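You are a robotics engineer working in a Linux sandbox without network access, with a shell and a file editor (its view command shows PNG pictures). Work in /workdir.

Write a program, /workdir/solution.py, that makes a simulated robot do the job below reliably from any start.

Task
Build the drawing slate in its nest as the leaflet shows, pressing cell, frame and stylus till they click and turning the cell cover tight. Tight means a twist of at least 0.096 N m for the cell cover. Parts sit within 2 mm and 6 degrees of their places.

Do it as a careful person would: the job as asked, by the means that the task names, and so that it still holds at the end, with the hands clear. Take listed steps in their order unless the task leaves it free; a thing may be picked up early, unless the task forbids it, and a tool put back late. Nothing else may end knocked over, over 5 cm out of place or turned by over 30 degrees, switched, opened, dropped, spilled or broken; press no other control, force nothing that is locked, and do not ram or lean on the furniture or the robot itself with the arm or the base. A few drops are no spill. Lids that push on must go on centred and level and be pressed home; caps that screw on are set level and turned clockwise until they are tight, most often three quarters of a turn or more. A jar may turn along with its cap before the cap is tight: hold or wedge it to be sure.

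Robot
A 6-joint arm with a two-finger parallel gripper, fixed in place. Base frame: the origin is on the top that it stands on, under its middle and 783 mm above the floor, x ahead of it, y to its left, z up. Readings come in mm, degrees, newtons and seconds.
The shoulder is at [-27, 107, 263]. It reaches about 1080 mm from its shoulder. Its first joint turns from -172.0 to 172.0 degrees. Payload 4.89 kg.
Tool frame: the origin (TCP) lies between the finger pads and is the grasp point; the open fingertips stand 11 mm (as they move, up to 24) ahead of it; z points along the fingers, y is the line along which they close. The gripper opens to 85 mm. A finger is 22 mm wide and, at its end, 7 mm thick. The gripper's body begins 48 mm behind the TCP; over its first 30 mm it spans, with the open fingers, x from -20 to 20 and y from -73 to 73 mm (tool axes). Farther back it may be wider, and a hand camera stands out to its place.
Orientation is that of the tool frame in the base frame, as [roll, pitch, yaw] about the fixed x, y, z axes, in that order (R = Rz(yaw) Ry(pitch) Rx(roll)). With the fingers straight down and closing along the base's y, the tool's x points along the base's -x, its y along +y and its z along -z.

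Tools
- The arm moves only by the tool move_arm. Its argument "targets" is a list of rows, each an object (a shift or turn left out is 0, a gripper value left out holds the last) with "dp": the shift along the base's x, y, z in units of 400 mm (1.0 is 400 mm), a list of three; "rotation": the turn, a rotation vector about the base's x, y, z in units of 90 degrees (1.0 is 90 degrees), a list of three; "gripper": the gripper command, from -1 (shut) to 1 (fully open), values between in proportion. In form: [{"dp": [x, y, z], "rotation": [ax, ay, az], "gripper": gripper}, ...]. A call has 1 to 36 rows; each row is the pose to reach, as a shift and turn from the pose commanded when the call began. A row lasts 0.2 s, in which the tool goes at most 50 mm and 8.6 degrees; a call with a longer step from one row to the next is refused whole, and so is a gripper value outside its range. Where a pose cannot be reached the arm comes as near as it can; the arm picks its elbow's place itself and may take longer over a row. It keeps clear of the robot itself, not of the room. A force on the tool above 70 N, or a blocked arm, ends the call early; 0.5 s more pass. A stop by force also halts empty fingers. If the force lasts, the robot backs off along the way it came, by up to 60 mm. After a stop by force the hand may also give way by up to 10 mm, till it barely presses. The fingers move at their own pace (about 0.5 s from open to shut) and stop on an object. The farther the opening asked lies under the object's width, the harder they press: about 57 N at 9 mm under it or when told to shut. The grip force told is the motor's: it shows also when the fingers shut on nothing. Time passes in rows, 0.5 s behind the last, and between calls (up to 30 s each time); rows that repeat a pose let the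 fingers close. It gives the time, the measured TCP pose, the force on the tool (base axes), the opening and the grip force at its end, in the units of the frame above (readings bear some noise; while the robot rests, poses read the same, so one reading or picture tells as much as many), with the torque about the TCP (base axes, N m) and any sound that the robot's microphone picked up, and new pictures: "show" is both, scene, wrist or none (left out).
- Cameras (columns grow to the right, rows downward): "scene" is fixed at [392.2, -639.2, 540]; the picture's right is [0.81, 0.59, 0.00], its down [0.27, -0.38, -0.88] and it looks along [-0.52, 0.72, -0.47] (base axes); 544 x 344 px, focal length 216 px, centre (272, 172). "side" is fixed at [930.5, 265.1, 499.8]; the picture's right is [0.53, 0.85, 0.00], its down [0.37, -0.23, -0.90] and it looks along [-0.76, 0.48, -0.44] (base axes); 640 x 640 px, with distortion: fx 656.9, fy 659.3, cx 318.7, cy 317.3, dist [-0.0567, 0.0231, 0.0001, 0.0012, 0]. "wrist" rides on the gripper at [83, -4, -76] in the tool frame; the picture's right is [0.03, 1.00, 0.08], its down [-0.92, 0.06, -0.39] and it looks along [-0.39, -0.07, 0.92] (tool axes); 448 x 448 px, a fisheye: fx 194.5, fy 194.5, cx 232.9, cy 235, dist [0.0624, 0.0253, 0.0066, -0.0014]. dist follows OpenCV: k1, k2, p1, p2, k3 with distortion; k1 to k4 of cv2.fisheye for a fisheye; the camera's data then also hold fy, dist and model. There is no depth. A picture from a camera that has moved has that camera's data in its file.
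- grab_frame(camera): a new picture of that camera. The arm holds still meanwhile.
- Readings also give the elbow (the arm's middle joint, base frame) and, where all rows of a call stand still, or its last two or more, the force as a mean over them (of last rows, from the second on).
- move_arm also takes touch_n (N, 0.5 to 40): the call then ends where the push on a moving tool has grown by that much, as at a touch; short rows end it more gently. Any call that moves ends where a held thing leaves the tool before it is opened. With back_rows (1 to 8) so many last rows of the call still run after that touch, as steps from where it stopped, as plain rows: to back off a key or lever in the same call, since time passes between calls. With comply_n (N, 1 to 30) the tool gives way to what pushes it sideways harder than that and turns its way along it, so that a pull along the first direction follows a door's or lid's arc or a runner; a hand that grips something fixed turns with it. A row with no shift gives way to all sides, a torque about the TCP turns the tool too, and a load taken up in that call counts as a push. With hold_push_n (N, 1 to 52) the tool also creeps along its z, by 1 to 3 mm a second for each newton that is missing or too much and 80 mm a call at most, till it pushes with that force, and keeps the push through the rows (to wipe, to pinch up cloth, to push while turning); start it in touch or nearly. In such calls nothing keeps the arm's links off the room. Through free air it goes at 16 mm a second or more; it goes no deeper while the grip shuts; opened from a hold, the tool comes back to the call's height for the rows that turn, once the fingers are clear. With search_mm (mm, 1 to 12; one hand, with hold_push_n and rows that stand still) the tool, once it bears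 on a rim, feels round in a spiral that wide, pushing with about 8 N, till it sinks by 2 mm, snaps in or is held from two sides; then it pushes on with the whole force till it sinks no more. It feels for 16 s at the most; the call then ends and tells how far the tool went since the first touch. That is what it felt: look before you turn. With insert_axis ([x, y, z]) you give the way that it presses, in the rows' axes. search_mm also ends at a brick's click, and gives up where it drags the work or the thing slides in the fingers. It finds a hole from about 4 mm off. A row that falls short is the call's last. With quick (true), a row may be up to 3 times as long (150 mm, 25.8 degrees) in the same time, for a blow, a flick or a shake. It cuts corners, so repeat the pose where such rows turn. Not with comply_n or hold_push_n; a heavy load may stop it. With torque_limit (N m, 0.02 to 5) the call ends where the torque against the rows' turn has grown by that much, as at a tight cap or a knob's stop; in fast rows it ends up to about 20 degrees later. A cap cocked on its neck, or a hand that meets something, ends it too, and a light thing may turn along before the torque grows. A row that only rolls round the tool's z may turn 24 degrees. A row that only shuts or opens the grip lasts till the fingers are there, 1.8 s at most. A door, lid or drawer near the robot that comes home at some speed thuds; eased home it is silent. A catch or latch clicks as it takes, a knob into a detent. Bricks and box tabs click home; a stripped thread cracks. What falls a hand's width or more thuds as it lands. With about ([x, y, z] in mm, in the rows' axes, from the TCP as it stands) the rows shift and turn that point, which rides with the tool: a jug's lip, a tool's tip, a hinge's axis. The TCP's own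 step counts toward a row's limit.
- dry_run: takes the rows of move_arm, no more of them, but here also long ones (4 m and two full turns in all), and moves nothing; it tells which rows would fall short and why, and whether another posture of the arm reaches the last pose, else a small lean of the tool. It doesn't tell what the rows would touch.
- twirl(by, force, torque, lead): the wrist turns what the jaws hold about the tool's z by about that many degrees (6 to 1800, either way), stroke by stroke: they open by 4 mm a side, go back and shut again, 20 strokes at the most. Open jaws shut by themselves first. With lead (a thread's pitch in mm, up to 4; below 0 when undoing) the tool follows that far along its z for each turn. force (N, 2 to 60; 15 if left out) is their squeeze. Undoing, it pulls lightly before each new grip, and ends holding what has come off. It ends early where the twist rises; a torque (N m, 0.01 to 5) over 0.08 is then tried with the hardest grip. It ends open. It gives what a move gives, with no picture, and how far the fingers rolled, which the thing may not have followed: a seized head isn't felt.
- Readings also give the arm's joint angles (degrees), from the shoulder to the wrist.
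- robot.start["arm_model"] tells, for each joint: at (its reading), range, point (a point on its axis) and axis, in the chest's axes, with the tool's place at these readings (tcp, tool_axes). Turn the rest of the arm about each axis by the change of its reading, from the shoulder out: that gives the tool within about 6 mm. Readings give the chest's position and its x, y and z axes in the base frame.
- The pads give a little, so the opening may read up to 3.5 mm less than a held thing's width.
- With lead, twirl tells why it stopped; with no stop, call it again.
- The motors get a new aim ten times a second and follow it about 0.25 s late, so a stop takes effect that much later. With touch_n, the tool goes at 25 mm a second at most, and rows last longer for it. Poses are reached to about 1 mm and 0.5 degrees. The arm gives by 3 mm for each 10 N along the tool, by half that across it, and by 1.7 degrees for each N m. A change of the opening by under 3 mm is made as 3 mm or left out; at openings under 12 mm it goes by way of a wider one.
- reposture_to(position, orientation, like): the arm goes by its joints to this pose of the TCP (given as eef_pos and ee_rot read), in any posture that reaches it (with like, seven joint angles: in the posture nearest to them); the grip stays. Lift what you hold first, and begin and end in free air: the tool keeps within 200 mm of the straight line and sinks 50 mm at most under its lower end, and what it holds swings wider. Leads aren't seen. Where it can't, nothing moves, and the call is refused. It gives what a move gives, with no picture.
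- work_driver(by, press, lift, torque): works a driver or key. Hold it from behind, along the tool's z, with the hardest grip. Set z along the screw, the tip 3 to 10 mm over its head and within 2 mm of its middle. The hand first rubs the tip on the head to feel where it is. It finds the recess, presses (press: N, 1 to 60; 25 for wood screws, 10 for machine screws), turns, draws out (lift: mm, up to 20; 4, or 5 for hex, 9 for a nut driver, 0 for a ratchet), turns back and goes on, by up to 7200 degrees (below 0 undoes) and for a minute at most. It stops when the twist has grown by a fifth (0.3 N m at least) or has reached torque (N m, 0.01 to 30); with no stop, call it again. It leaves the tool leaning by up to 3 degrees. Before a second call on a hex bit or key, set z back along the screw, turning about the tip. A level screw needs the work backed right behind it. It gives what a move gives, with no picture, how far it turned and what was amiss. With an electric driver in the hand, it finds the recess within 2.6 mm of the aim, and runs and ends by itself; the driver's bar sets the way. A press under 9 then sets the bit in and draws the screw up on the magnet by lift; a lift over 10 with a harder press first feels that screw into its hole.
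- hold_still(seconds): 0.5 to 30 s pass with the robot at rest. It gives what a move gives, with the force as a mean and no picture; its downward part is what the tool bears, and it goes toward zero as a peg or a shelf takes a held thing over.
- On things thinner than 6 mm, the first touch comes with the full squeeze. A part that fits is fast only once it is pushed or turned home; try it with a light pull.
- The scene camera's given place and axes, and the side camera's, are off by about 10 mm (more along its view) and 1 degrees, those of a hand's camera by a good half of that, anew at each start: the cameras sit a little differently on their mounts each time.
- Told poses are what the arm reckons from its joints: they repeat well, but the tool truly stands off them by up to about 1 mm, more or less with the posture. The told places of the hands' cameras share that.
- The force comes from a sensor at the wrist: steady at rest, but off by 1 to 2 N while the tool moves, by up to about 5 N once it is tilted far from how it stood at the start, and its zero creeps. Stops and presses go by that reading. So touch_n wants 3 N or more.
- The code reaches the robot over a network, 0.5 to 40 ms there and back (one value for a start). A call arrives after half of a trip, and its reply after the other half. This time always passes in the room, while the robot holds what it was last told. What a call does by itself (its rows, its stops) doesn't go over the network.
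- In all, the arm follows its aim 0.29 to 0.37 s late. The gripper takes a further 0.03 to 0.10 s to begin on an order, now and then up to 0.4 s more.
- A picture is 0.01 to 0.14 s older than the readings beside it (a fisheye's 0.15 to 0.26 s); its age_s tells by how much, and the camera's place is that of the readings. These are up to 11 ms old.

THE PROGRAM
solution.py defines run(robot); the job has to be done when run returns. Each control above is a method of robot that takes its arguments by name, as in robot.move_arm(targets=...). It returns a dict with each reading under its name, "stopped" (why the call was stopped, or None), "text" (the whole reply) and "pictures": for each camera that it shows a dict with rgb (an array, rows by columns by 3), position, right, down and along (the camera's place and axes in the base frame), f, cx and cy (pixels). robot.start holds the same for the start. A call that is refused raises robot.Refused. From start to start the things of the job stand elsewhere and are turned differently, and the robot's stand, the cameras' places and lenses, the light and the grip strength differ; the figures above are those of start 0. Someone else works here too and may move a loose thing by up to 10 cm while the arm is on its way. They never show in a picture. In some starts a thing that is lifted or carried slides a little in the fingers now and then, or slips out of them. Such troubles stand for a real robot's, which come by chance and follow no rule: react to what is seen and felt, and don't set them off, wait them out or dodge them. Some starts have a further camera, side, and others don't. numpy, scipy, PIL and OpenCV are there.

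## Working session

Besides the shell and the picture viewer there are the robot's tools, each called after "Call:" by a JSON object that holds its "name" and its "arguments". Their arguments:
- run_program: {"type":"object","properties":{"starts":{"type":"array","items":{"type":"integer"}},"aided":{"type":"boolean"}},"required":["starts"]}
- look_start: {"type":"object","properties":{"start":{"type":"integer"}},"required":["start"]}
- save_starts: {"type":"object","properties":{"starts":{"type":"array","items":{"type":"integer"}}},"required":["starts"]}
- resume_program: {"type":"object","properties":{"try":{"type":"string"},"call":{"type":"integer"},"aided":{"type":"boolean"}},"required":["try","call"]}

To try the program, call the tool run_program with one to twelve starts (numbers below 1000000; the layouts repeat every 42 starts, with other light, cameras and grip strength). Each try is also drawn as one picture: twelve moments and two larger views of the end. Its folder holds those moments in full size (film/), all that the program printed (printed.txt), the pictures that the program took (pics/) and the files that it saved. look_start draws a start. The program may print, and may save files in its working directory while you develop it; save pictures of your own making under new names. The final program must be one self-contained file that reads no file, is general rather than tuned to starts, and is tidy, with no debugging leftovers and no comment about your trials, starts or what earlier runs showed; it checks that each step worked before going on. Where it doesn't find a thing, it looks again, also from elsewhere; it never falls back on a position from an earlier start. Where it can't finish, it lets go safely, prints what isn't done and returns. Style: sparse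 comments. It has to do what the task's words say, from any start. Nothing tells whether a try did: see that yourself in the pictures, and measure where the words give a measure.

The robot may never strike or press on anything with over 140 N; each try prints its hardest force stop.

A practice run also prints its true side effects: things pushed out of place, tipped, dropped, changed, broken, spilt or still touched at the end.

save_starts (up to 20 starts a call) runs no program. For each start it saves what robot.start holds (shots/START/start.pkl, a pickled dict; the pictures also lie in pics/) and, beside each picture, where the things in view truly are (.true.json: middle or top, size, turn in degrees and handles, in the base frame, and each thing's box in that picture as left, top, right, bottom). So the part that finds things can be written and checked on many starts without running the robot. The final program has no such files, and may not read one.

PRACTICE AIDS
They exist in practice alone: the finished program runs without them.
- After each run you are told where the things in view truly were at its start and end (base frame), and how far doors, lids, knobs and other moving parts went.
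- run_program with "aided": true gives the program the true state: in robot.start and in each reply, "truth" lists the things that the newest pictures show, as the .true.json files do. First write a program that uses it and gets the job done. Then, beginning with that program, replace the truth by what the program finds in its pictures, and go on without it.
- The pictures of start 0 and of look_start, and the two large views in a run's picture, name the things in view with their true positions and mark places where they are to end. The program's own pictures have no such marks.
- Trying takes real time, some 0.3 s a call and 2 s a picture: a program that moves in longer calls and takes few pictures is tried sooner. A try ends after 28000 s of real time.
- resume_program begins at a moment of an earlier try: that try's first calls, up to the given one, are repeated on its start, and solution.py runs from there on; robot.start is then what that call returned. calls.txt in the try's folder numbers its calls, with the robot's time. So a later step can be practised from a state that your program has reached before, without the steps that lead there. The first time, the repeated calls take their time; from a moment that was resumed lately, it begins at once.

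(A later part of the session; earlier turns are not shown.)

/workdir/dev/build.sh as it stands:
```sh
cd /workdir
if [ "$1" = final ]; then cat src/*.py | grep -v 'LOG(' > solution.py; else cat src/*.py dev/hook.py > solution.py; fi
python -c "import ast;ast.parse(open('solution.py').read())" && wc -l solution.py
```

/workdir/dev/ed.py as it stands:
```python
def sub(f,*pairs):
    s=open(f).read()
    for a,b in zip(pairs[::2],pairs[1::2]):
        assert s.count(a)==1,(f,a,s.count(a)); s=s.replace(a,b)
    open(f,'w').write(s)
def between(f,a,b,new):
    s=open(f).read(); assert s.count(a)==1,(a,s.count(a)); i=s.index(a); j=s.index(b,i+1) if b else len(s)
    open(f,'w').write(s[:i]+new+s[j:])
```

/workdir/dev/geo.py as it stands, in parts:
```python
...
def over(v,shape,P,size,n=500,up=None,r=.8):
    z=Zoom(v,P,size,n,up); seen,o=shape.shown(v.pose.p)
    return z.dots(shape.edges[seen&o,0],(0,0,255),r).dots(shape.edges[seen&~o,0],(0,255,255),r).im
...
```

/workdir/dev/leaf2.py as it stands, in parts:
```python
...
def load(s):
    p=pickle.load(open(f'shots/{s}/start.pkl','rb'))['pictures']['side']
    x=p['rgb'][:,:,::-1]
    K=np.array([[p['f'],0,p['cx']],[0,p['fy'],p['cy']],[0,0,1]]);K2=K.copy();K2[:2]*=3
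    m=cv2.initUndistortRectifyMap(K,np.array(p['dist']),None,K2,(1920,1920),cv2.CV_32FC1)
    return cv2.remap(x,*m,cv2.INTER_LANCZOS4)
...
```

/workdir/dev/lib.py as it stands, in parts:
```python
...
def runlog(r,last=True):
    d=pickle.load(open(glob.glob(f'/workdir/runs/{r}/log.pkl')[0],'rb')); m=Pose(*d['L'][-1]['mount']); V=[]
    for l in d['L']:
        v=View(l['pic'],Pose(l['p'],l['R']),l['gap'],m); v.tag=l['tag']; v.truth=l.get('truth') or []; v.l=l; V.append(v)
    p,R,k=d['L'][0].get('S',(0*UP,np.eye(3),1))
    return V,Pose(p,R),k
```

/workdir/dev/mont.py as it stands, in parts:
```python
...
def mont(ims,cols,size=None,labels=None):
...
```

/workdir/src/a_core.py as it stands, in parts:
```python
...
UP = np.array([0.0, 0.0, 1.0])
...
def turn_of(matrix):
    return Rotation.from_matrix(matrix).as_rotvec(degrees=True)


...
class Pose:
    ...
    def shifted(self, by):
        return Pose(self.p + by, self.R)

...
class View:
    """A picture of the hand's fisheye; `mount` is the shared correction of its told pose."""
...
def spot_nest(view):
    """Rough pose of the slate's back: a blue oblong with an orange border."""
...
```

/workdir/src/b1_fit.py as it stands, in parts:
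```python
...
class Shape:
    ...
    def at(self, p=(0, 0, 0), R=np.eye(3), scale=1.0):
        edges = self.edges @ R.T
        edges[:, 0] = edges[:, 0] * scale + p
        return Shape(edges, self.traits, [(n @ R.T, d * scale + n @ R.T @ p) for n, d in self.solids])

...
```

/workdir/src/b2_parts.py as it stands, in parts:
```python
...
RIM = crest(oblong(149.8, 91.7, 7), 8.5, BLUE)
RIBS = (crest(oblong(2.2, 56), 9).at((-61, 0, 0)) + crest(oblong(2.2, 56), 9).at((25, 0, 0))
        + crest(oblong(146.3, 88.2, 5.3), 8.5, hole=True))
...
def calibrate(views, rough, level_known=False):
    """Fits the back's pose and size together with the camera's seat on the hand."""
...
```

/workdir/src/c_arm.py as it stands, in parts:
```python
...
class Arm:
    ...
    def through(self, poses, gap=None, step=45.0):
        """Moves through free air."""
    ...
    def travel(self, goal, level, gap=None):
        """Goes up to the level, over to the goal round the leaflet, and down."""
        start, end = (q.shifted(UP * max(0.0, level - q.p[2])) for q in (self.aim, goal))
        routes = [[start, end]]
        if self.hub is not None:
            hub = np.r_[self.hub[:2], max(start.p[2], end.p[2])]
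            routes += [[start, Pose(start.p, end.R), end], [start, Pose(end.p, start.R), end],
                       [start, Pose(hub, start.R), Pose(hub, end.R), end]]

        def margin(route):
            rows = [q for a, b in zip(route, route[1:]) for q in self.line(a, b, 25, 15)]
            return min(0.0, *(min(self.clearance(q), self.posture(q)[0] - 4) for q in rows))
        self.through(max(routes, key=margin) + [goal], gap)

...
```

Call:
{"name": "run_program", "arguments": {"starts": [1], "aided": true}}

```text
start 1: the program ran to its end; ended at 45 s after 20 calls; force stops 0; side effects: none; picture: runs/020_start1/film.png
truly, at the start (base frame, mm): round magnet middle [331.0, 836.0, 6.0], turned -132.0 degrees; round magnet middle [293.0, 744.0, 6.0], turned -123.0 degrees; slate circuit board middle [128.0, 551.0, 6.0], turned 83.0 degrees; erase key middle [246.0, 796.0, -3.0], turned -107.0 degrees; lock slider middle [228.0, 608.0, -2.0], turned -64.0 degrees; screen panel middle [110.0, 448.0, 6.0], turned -112.0 degrees; coin cell middle [259.0, 651.0, 5.0], turned 67.0 degrees; slate frame middle [50.0, 557.0, 7.0], turned -110.0 degrees; cell cover middle [353.0, 747.0, -3.0], turned 25.0 degrees; stylus middle [277.0, 500.0, -6.0], turned 49.0 degrees; front shell middle [-176.0, 604.0, 1.0], turned 79.0 degrees; battery middle [-159.0, 647.0, 0.0], turned -99.0 degrees; toy handle number two middle [-171.0, 648.0, -3.0], turned -99.0 degrees; foam tray middle [-532.0, 536.0, 15.0], turned -100.0 degrees; slate parts board middle [82.0, 497.0, -1.0], turned 78.0 degrees; foam tray middle [-486.0, 784.0, 15.0], turned -101.0 degrees
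truly, at the end (base frame, mm): round magnet middle [331.0, 836.0, 6.0], turned -132.0 degrees; round magnet middle [293.0, 744.0, 6.0], turned -123.0 degrees; slate circuit board middle [128.0, 551.0, 6.0], turned 83.0 degrees; erase key middle [246.0, 796.0, -3.0], turned -107.0 degrees; lock slider middle [228.0, 608.0, -2.0], turned -64.0 degrees; screen panel middle [110.0, 448.0, 6.0], turned -112.0 degrees; coin cell middle [259.0, 651.0, 5.0], turned 67.0 degrees; slate frame middle [50.0, 557.0, 7.0], turned -110.0 degrees; cell cover middle [353.0, 747.0, -3.0], turned 25.0 degrees; stylus middle [277.0, 500.0, -6.0], turned 49.0 degrees; slate back middle [129.0, 763.0, 9.0], turned 77.0 degrees; small parts board middle [303.0, 769.0, -3.0], turned 71.0 degrees; slate parts board middle [82.0, 497.0, -1.0], turned 78.0 degrees; slate leaflet middle [216.0, 1079.0, 129.0], turned 77.0 degrees; toy handle number two middle [-171.0, 648.0, -3.0], turned -99.0 degrees; front shell middle [-135.0, 933.0, 1.0], turned 70.0 degrees
Stopped: the slate's back was not made out. Not done: magnet, magnet, board, cell, slider, key, screen, frame, cover, stylus.
troubles 0
```

```bash
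cd /workdir && cat > dev/t2.py <<'E'
from geo import *
d=pickle.load(open('runs/020_start1/log.pkl','rb')); m=Pose()
V=[View(l['pic'],Pose(l['p'],l['R']),l['gap'],m,l['balance']) for l in d['L']]
for l in d['L']: print(l['p'],l['gap'],l['mount'][0],turn_of(l['mount'][1]),l['balance'])
S=spot_nest(V[1]); S,k,q=calibrate(V[1:5],S); print(S.p,k,q,m.p)
rise=(d['L'][-1]['mount'][0]-m.p)@V[1].told.R[2]; print(rise); S=S.shifted(rise*UP); m.p=d['L'][-1]['mount'][0]
S,k,q=calibrate(V[1:],S,True); print(S.p,k,q,m.p)
cv2.imwrite('v/a.png',mont([over(v,(RIM+RIBS).at(S.p,S.R,k),S.p,200,380) for v in V[1:]],4))
E
python dev/t2.py
```

```text
[-197.4  515.1  329.9] 85.0 [0. 0. 0.] [0. 0. 0.] 1.0
[166.2 795.1 121.7] 85.0 [0. 0. 0.] [0. 0. 0.] 1.0
[205.1 750.7  62.4] 85.0 [0. 0. 0.] [0. 0. 0.] [1.   1.   1.01]
[151.8 778.5  61.6] 85.0 [0. 0. 0.] [0. 0. 0.] [1.   1.   1.01]
[102.  761.4  61.8] 85.0 [0. 0. 0.] [0. 0. 0.] [1.   1.   1.01]
[144.2 764.4  38.7] 84.7 [ 4.87 -1.35  2.03] [-0.08  0.49 -0.75] [1.   1.   1.01]
[149.9 794.8  40. ] 84.7 [ 4.87 -1.35  2.03] [-0.08  0.49 -0.75] [1.   1.   1.01]
[146.4 752.1  40.2] 84.7 [ 4.87 -1.35  2.03] [-0.08  0.49 -0.75] [1.   1.   1.01]
[147.67 758.12   6.59] 0.9424810954405228 0.6388256873709796 [ 4.87  2.31 -6.09]
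-8.905833143493885
[147.69 758.11  -2.31] 0.9403455849262504 0.11614476440545272 [ 5.05 -1.44  2.36]
```

View /workdir/v/a.png

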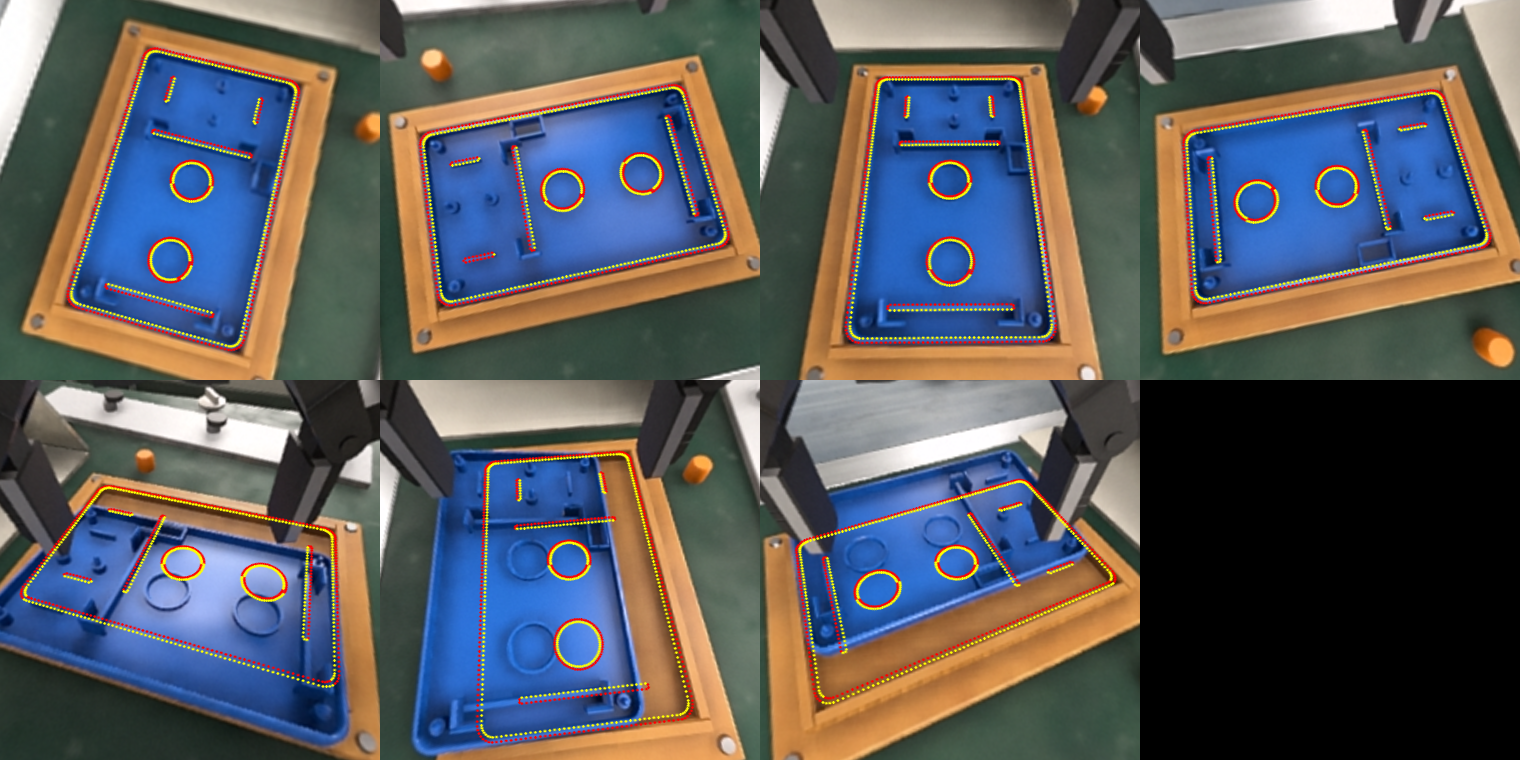

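```bash
cd /workdir && cat > dev/e.py <<'E'
from ed import *
sub('src/c_arm.py','''        routes = [[start, end]]
''','''        if gap is not None and abs(gap - self.gap) > 2 and start.p[2] > self.aim.p[2] + 1:
            self.through([start])
        routes = [[start, end]]
''')
sub('dev/lib.py',"l['gap'],m); v.tag=l['tag']; v.truth=l.get","l['gap'],m,l.get('balance',1)); v.tag=l['tag']; v.truth=l.get")
E
python dev/e.py; sh dev/build.sh
```

```text
1389 solution.py
```

Call:
{"name": "run_program", "arguments": {"starts": [1], "aided": true}}

```text
start 1: the program ran to its end; ended at 377 s after 203 calls; force stops 0; side effects: none; picture: runs/021_start1/film.png
truly, at the start (base frame, mm): round magnet middle [331.0, 836.0, 6.0], turned -132.0 degrees; round magnet middle [293.0, 744.0, 6.0], turned -123.0 degrees; slate circuit board middle [128.0, 551.0, 6.0], turned 83.0 degrees; erase key middle [246.0, 796.0, -3.0], turned -107.0 degrees; lock slider middle [228.0, 608.0, -2.0], turned -64.0 degrees; screen panel middle [110.0, 448.0, 6.0], turned -112.0 degrees; coin cell middle [259.0, 651.0, 5.0], turned 67.0 degrees; slate frame middle [50.0, 557.0, 7.0], turned -110.0 degrees; cell cover middle [353.0, 747.0, -3.0], turned 25.0 degrees; stylus middle [277.0, 500.0, -6.0], turned 49.0 degrees; front shell middle [-176.0, 604.0, 1.0], turned 79.0 degrees; battery middle [-159.0, 647.0, 0.0], turned -99.0 degrees; toy handle number two middle [-171.0, 648.0, -3.0], turned -99.0 degrees; foam tray middle [-532.0, 536.0, 15.0], turned -100.0 degrees; slate parts board middle [82.0, 497.0, -1.0], turned 78.0 degrees; foam tray middle [-486.0, 784.0, 15.0], turned -101.0 degrees
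truly, at the end (base frame, mm): round magnet middle [148.0, 762.0, 3.0], turned 139.0 degrees; round magnet middle [139.0, 722.0, 3.0], turned -45.0 degrees; slate circuit board middle [159.0, 806.0, 7.0], turned 78.0 degrees; erase key middle [251.0, 766.0, -3.0], turned -94.0 degrees; lock slider middle [228.0, 608.0, -2.0], turned -64.0 degrees; screen panel middle [110.0, 448.0, 6.0], turned -112.0 degrees; coin cell middle [259.0, 651.0, 5.0], turned 67.0 degrees; slate frame middle [50.0, 557.0, 7.0], turned -110.0 degrees; cell cover middle [353.0, 747.0, -3.0], turned 25.0 degrees; stylus middle [277.0, 500.0, -6.0], turned 49.0 degrees; slate back middle [147.0, 759.0, 4.0], turned 77.0 degrees; small parts board middle [303.0, 770.0, -3.0], turned 71.0 degrees; slate parts board middle [82.0, 497.0, -1.0], turned 78.0 degrees; slate leaflet middle [216.0, 1079.0, 129.0], turned 77.0 degrees; toy handle number two middle [-171.0, 648.0, -3.0], turned -99.0 degrees; front shell middle [-176.0, 604.0, 1.0], turned 79.0 degrees
Stopped: the board was not found. Not done: board, cell, slider, key, screen, frame, cover, stylus.
troubles 1
```

```bash
cd /workdir && ls && ls src dev runs | head -120 && wc -l src/*.py
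```

```text
dev
pics
runs
shots
solution.py
src
start0
v
dev:
ba0.py
base0.py
build.sh
cal.pkl
cam0.py
e.py
ed.py
evalspot.py
exp1.py
exp2.py
geo.py
hook.py
leaf.py
leaf2.py
lib.py
mkcal.py
mont.py
survey.py
t.py
t2.py
x0.npy

runs:
002_start1
005_start0
006_start0
007_start0
008_start0
009_start0
009_start17
009_start20
009_start24
010_start1
010_start10
010_start11
010_start12
010_start2
010_start3
010_start4
010_start5
010_start6
010_start7
010_start8
010_start9
011_start13
011_start14
011_start15
011_start16
011_start18
011_start19
011_start21
011_start22
011_start23
011_start25
011_start26
011_start27
012_start11
012_start28
012_start29
013_start28
013_start30
013_start31
013_start32
013_start33
013_start34
013_start35
014_start1
015_start1
016_start1
017_start1
018_start0
019_start0
020_start1
021_start1

src:
a_core.py
b1_fit.py
b2_parts.py
b3_spot.py
c_arm.py
d1_bench.py
d2_job.py
  223 src/a_core.py
  151 src/b1_fit.py
  144 src/b2_parts.py
  109 src/b3_spot.py
  152 src/c_arm.py
  194 src/d1_bench.py
  381 src/d2_job.py
 1354 total
```

```bash
cd /workdir && cat src/a_core.py src/b1_fit.py
```

```text
"""Builds the pocket drawing slate in its nest, guided by the hand camera and by touch."""
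import itertools
from contextlib import suppress
from dataclasses import dataclass, replace

import cv2
import numpy as np
from scipy.spatial.transform import Rotation

UP = np.array([0.0, 0.0, 1.0])
QUARTER = np.array([[0.0, -1.0], [1.0, 0.0]])


class Trouble(Exception):
    """A move did not work out; it can be tried again."""


class Missing(Exception):
    """The job cannot go on."""


# ---------------------------------------------------------------- geometry

def turn(vector):
    return Rotation.from_rotvec(vector, degrees=True).as_matrix()


def turn_of(matrix):
    return Rotation.from_matrix(matrix).as_rotvec(degrees=True)


def unit(v):
    return v / (np.linalg.norm(v, axis=-1, keepdims=True) + 1e-12)


def wrap(angle, period=360.0):
    return (angle + period / 2) % period - period / 2


def heading(v):
    return np.degrees(np.arctan2(v[1], v[0]))


def swing(a, b):
    """Rotation vector of the shortest turn from direction a to direction b."""
    axis = np.cross(a, b)
    return unit(axis) * np.degrees(np.arctan2(np.linalg.norm(axis), np.dot(a, b)))


def down(yaw):
    """Fingers down, the camera looking toward this heading."""
    return turn([0, 0, yaw]) @ np.diag([-1.0, 1.0, -1.0])


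def corners(xs, ys, zs):
    return np.array(list(itertools.product(xs, ys, zs)), float)


def tip_length(gap):
    """How far the fingertips stand ahead of the TCP at this opening."""
    return np.sqrt(57.15 ** 2 - (gap / 2 - 5.5) ** 2) - 32.7


class Pose:
    def __init__(self, p=(0, 0, 0), R=np.eye(3)):
        self.p, self.R = np.array(p, float), np.array(R, float)

    def __matmul__(self, other):
        return Pose(self(other.p), self.R @ other.R)

    def __call__(self, points):
        return np.asarray(points, float) @ self.R.T + self.p

    def inv(self):
        return Pose(-self.R.T @ self.p, self.R.T)

    def shifted(self, by):
        return Pose(self.p + by, self.R)

    @property
    def yaw(self):
        return heading(self.R[:, 0])

    @property
    def tilt(self):
        return np.degrees(np.arccos(np.clip(self.R[2, 2], -1, 1)))


def spun(yaw, p=(0, 0, 0)):
    return Pose(p, turn([0, 0, yaw]))


def tool_pose(reply):
    return Pose(reply["eef_pos"], Rotation.from_euler("xyz", reply["ee_rot"], degrees=True).as_matrix())


# ---------------------------------------------------------------- hand camera

class View:
    """A picture of the hand's fisheye; `mount` is the shared correction of its told pose."""

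    def __init__(self, picture, tool, gap, mount, balance=1.0):
        u, _, v = np.linalg.svd(np.array([picture["right"], picture["down"], picture["along"]], float).T)
        self.told = Pose(picture["position"], u @ v)
        self.tool, self.gap, self.mount = tool, gap, mount
        self.rgb = np.float32(np.asarray(picture["rgb"]) * balance)
        self.focal = np.array([picture["f"], picture.get("fy", picture["f"])])
        self.centre = np.array([picture["cx"], picture["cy"]])
        self.angles = np.linspace(0, 1.6, 400)
        self.radii = self.angles * np.polyval(np.r_[np.asarray(picture["dist"])[::-1], 1], self.angles ** 2)
        self.clear = self._clear_mask()

    @property
    def pose(self):
        return self.told @ self.mount

    def project(self, points, pose=None):
        q = (pose or self.pose).inv()(points)
        r = np.hypot(q[..., 0], q[..., 1]) + 1e-9
        radius = np.interp(np.arctan2(r, q[..., 2]), self.angles, self.radii)
        return q[..., :2] * (radius / r)[..., None] * self.focal + self.centre

    def rays(self, pixels):
        x = (np.asarray(pixels, float) - self.centre) / self.focal
        angle = np.interp(np.linalg.norm(x, axis=-1), self.radii, self.angles)[..., None]
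        return np.concatenate([unit(x) * np.sin(angle), np.cos(angle)], -1) @ self.pose.R.T

    def on_level(self, pixels, z):
        rays, eye = self.rays(pixels), self.pose.p
        return eye + rays * (z - eye[2]) / np.minimum(rays[..., 2:], -0.05)

    def sample(self, pixels, image=None):
        pixels = np.asarray(pixels, np.float32)
        grid = pixels.reshape(-1, pixels.shape[-2], 2)
        out = cv2.remap(self.rgb if image is None else image, grid, None, cv2.INTER_LINEAR)
        return out.reshape(pixels.shape[:-1] + out.shape[2:])

    def sees(self, pixels):
        return self.sample(pixels, self.clear) > 0.99

    def _clear_mask(self):
        """One where neither the hand nor the lens's rim is in the picture."""
        lit = (cv2.blur(self.rgb.max(2), (5, 5)) > 16).astype(np.uint8)
        mask = np.zeros(lit.shape, np.uint8)
        cv2.fillConvexPoly(mask, cv2.convexHull(cv2.findNonZero(lit)), 1)
        mask = cv2.erode(mask, np.ones((13, 13), np.uint8), borderValue=0)
        tip, half = tip_length(self.gap), self.gap / 2
        boxes = [((-40, 17), (y, y + 20), (-70, tip - 36)) for y in range(-80, 80, 20)]
        for side in (-1, 1):
            boxes.append(((-12, 12), (side * (half - 1), side * (half + 8.5)), (tip - 40, tip + 1)))
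            boxes.append(((-12, 12), (side * half, side * (half + 16)), (tip - 40, tip - 6)))
        for box in boxes:
            outline = self.project(self.tool(corners(*box)))
            cv2.fillConvexPoly(mask, cv2.convexHull(np.int32(np.round(outline))), 0)
        return mask.astype(np.float32)


class Plan:
    """A view redrawn from straight above on the x-y plane of a pose."""

    def __init__(self, view, pose, size, step):
        self.pose, self.step = pose, step
        self.corner = -np.broadcast_to(np.asarray(size, float), 2) / 2
        columns, rows = np.int32(-2 * self.corner / step) + 1
        self.points = self.place(np.stack(np.meshgrid(np.arange(columns), np.arange(rows)), -1))
        pixels = view.project(self.points)
        self.rgb, self.clear = view.sample(pixels), view.sees(pixels)

    def place(self, cells):
        xy = np.asarray(cells, float) * self.step + self.corner
        return self.pose(np.concatenate([xy, np.zeros_like(xy[..., :1])], -1))

    def cells(self, points):
        return (self.pose.inv()(points)[..., :2] - self.corner) / self.step


def tinted(rgb, hue, spread, saturation, value=40):
    hsv = cv2.cvtColor(np.float32(rgb).reshape(1, -1, 3), cv2.COLOR_RGB2HSV).reshape(rgb.shape)
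    return (abs(wrap(hsv[..., 0] - hue)) < spread) & (hsv[..., 1] > saturation) & (hsv[..., 2] > value)


def white_balance(view):
    colours = view.rgb[view.clear > 0]
    greys = colours[(colours.min(1) > np.maximum(110, 0.72 * colours.max(1))) & (colours.max(1) < 245)]
    return np.median(greys.mean(1, keepdims=True) / greys, 0) if len(greys) > 500 else np.ones(3)


def disc(radius):
    return cv2.getStructuringElement(cv2.MORPH_ELLIPSE, (2 * int(radius) + 1,) * 2)


class Blob:
    """A connected patch of a plan, with its tightest rectangle in base coordinates."""

    def __init__(self, plan, mask):
        self.mask = mask
        box = plan.place(cv2.boxPoints(cv2.minAreaRect(cv2.findNonZero(np.uint8(mask)))))
        short, long = sorted((box[1] - box[0], box[2] - box[1]), key=np.linalg.norm)
        self.p, self.yaw = box.mean(0), heading(long)
        self.length, self.width = np.linalg.norm(long) + plan.step, np.linalg.norm(short) + plan.step
        self.area = mask.sum() * plan.step ** 2


def blobs(plan, mask, least, most):
    count, labels, stats, _ = cv2.connectedComponentsWithStats(np.uint8(mask & plan.clear))
    return [Blob(plan, labels == i) for i in range(1, count) if least < stats[i, 4] * plan.step ** 2 < most]


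def spot_nest(view):
    """Rough pose of the slate's back: a blue oblong with an orange border."""
    plan = Plan(view, Pose([*view.pose.p[:2], 10]), 1400, 2.5)
    blue = cv2.morphologyEx(np.uint8(tinted(plan.rgb, 218, 28, 0.42)), cv2.MORPH_CLOSE, disc(2)) > 0
    orange = tinted(plan.rgb, 38, 32, 0.2)
    best, most = None, 0.5
    for blob in blobs(plan, blue, 6000, 20000):
        body = np.uint8(blob.mask)
        border = orange[cv2.dilate(body, disc(6)) > cv2.dilate(body, disc(2))].mean()
        if border > most and 120 < blob.length < 180 and 70 < blob.width < 120:
            yaw = heading(blob.p) + wrap(blob.yaw - heading(blob.p), 180)
            best, most = Pose(blob.p - 8 * UP, turn([0, 0, yaw])), border
    return best


# ---------------------------------------------------------------- fitting shapes to pictures

class Shape:
    """Points along edges, each with its tangent and the normals of the two faces that meet there."""

    def __init__(self, edges, traits, solids=()):
        self.edges, self.traits, self.solids = edges, traits, list(solids)
        self.sharp, self.tone = traits[:, 0] > 0, traits[:, 1:]

    def only(self, test):
        keep = test(*self.edges[:, 0].T)
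        return Shape(self.edges[keep], self.traits[keep], self.solids)

    def __add__(self, other):
        return Shape(np.r_[self.edges, other.edges], np.r_[self.traits, other.traits], self.solids + other.solids)

    def at(self, p=(0, 0, 0), R=np.eye(3), scale=1.0):
        edges = self.edges @ R.T
        edges[:, 0] = edges[:, 0] * scale + p
        return Shape(edges, self.traits, [(n @ R.T, d * scale + n @ R.T @ p) for n, d in self.solids])

    def shown(self, eye):
        """Which edges are seen from there, and which of them belong to the outline."""
        points = self.edges[:, 0]
        rays = eye - points
        front = np.einsum("nfi,ni->nf", self.edges[:, 2:], unit(rays))
        outline = front.prod(1) < 0
        seen = outline | self.sharp & (front[:, 1] > 0.1)
        for normals, offsets in self.solids:
            speed, room = rays @ normals.T + 1e-9, offsets - 0.1 - points @ normals.T
            enter = np.where(speed < 0, room / speed, 0).max(1, initial=0)
            seen &= enter > np.where(speed > 0, room / speed, 1).min(1)
        return seen, outline

    def traced(self, view, outline_only=False):
        """The visible edges, their pixels and their outward directions in a view."""
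        seen, outline = self.shown(view.pose.p)
        points, tangents, first, second = self.edges.transpose(1, 0, 2)
        pixels = view.project(points)
        across = unit(view.project(points + 0.3 * tangents) - pixels) @ QUARTER
        flank = np.where(outline[:, None], first + second, first - second * (first * second).sum(1, keepdims=True))
        across *= np.sign(((view.project(points + 0.3 * flank) - pixels) * across).sum(1))[:, None]
        seen &= view.sees(pixels + 2 * across) & view.sees(pixels - 2 * across)
        index = np.flatnonzero(seen & outline if outline_only else seen)
        return index, pixels[index], across[index]


def oblong(length, width, radius=0.0, step=2.0):
    """Anticlockwise outline of a rectangle with rounded corners."""
    knots = []
    for quarter, side in enumerate(((1, 1), (-1, 1), (-1, -1), (1, -1))):
        angles = (quarter + np.linspace(0, 1, 9)) * np.pi / 2
        knots += list((np.array([length, width]) / 2 - radius) * side + radius * np.c_[np.cos(angles), np.sin(angles)])
    return np.vstack([np.linspace(a, b, int(np.ceil(np.linalg.norm(b - a) / step - 1e-6)), endpoint=False)
                      for a, b in zip(knots, knots[1:] + knots[:1])])


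def circle(diameter):
    return oblong(diameter, diameter, diameter / 2)


def loft(outline, heights, insets=0.0, solid=True, hole=False, sharp=False, tone=(0, 0, 0)):
    """An upright body, or a hole, whose outline is drawn in by so much at each height."""
    ahead = unit(np.roll(outline, -1, 0) - outline) @ QUARTER
    behind = np.roll(ahead, 1, 0)
    mitre = (ahead + behind) / (1 + (ahead * behind).sum(1, keepdims=True))
    rings = np.array([np.c_[outline - inset * mitre, np.full(len(outline), z)]
                      for z, inset in zip(heights, np.broadcast_to(insets, len(heights)))])
    along, rise = np.roll(rings, -1, 1) - rings, np.diff(rings, axis=0)
    walls = unit(np.cross(along[:-1], rise)) * (-1 if hole else 1)
    faces = np.r_[walls[:1] * 0 - UP, walls, walls[:1] * 0 + UP]
    edges = [np.stack([rings + along / 2, unit(along), faces[:-1], faces[1:]], -2).reshape(-1, 4, 3)]
    for ring, up, wall in zip(rings, rise, walls):
        count = int(np.ceil(up[0, 2] / 2.5))
        edges += [np.stack([ring + up * (i + 0.5) / count, unit(up), wall, np.roll(wall, 1, 0)], 1) for i in range(count)]
    edges = np.vstack(edges)
    bend = (edges[:, 2] * edges[:, 3]).sum(1)
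    planes = np.unique(np.round(faces.reshape(-1, 3), 4), axis=0)
    solids = [(planes, (rings.reshape(-1, 3) @ planes.T).max(0))] if solid and not hole else []
    traits = np.c_[sharp & (bend < 0.5), np.tile(tone, (len(bend), 1))]
    return Shape(edges[bend < 0.9999], traits[bend < 0.9999], solids)


def contrast(steps, tone):
    """The size of colour steps, counting only what goes the way of the tone where one is given."""
    return np.where(tone.any(-1), np.maximum(0, (steps * unit(tone)).sum(-1)), np.linalg.norm(steps, axis=-1))


def search(views, shape, poses, reach, step):
    """The best match among the poses, each shifted level by up to the reach, and its score."""
    span = np.arange(-reach, reach + 1e-6, step)
    shifts, results = corners(span, span, [0]), []
    for pose in poses:
        body, total, count = shape.at(pose.p, pose.R), np.zeros(len(shifts)), 10
        for view in views:
            index, _, across = body.traced(view)
            if len(index):
                pixels = view.project(body.edges[index, 0] + shifts[:, None])
                steps = contrast(view.sample(pixels - 1.2 * across) - view.sample(pixels + 1.2 * across), body.tone[index])
                total, count = total + (steps / (steps + 20)).sum(1), count + len(index)
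        results.append((pose.shifted(shifts[total.argmax()]), total.max() / count))
    return max(results, key=lambda result: result[1])


def find_edges(view, shape, reach, inside=None):
    """Looks across each visible edge for its step in the picture, or for the border of a colour."""
    index, pixels, across = shape.traced(view, bool(inside))
    if len(index) < 4:
        return index[:0], pixels[:0], across[:0], np.zeros(0)
    offsets = np.arange(-reach - 1.5, reach + 1.51, 0.5)
    lines = pixels[:, None] + offsets[:, None] * across[:, None]
    colours = sum(view.sample(lines + side * across[:, None] @ QUARTER) for side in (-0.8, 0, 0.8)) / 3
    tone = shape.tone[index, None]
    if inside:
        colours, tone = 100 * cv2.blur(np.float32(inside(colours)), (5, 1))[..., None], np.ones((1, 1, 1))
    steps = contrast((colours[:, :-4] + colours[:, 1:-3] - colours[:, 3:-1] - colours[:, 4:]) / 3, tone)
    before, step, after = steps[:, :-2], steps[:, 1:-1], steps[:, 2:]
    worth = (step >= before) * (step > after) * step ** 2 / (step ** 2 + 36)
    best = (worth * step ** 0.5 * np.exp(-0.7 * (offsets[3:-3] / reach) ** 2)).argmax(1)
    before, step, after, worth = (x[np.arange(len(best)), best] for x in (before, step, after, worth))
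    offset = offsets[3 + best] + 0.25 * np.clip((after - before) / (2 * step - before - after + 1e-6), -1, 1)
    return index, pixels + offset[:, None] * across, across, worth


def fit(views, build, spread, inside=None, reaches=(4, 3, 2, 1.5)):
    """Finds the numbers, each within about its spread of zero, for which build's shape matches the views.

    Also gives, for each view, the share of the shape's edges that were found in it."""
    spread, x = np.asarray(spread, float), np.zeros(len(spread))
    free, bloom = np.flatnonzero(spread), 0.0
    for reach in reaches:
        shape = build(x)
        found = [find_edges(view, shape, reach, inside) for view in views]
        worth = np.concatenate([f[3] for f in found])

        def misses(y):
            points = build(y).edges[:, 0]
            return np.concatenate([((v.project(points[f[0]]) - f[1]) * f[2]).sum(1) for v, f in zip(views, found)])
        miss = misses(x)
        slopes = np.array([(misses(x + 0.01 * spread * np.eye(len(x))[i]) - miss) * 100 for i in free] + [miss * 0 + 0.2]).T
        prior, change = np.r_[x[free] / spread[free], 0], np.r_[np.zeros(len(free)), bloom]
        for tolerance in np.geomspace(reach / 2, reach / 4, 6):
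            weight = 6 * worth / (1 + ((miss + slopes @ change) / tolerance) ** 2) ** 2
            change = -np.linalg.solve(slopes.T * weight @ slopes + np.eye(len(prior)), slopes.T @ (weight * miss) + prior)
        x[free] += change[:-1] * spread[free]
        bloom = change[-1]
    build(x)
    hits = np.split(worth * np.exp(-((miss + slopes @ change) / 0.8) ** 2), np.cumsum([len(f[0]) for f in found])[:-1])
    return x, np.array([hit.sum() / (len(hit) + 2) for hit in hits])
```

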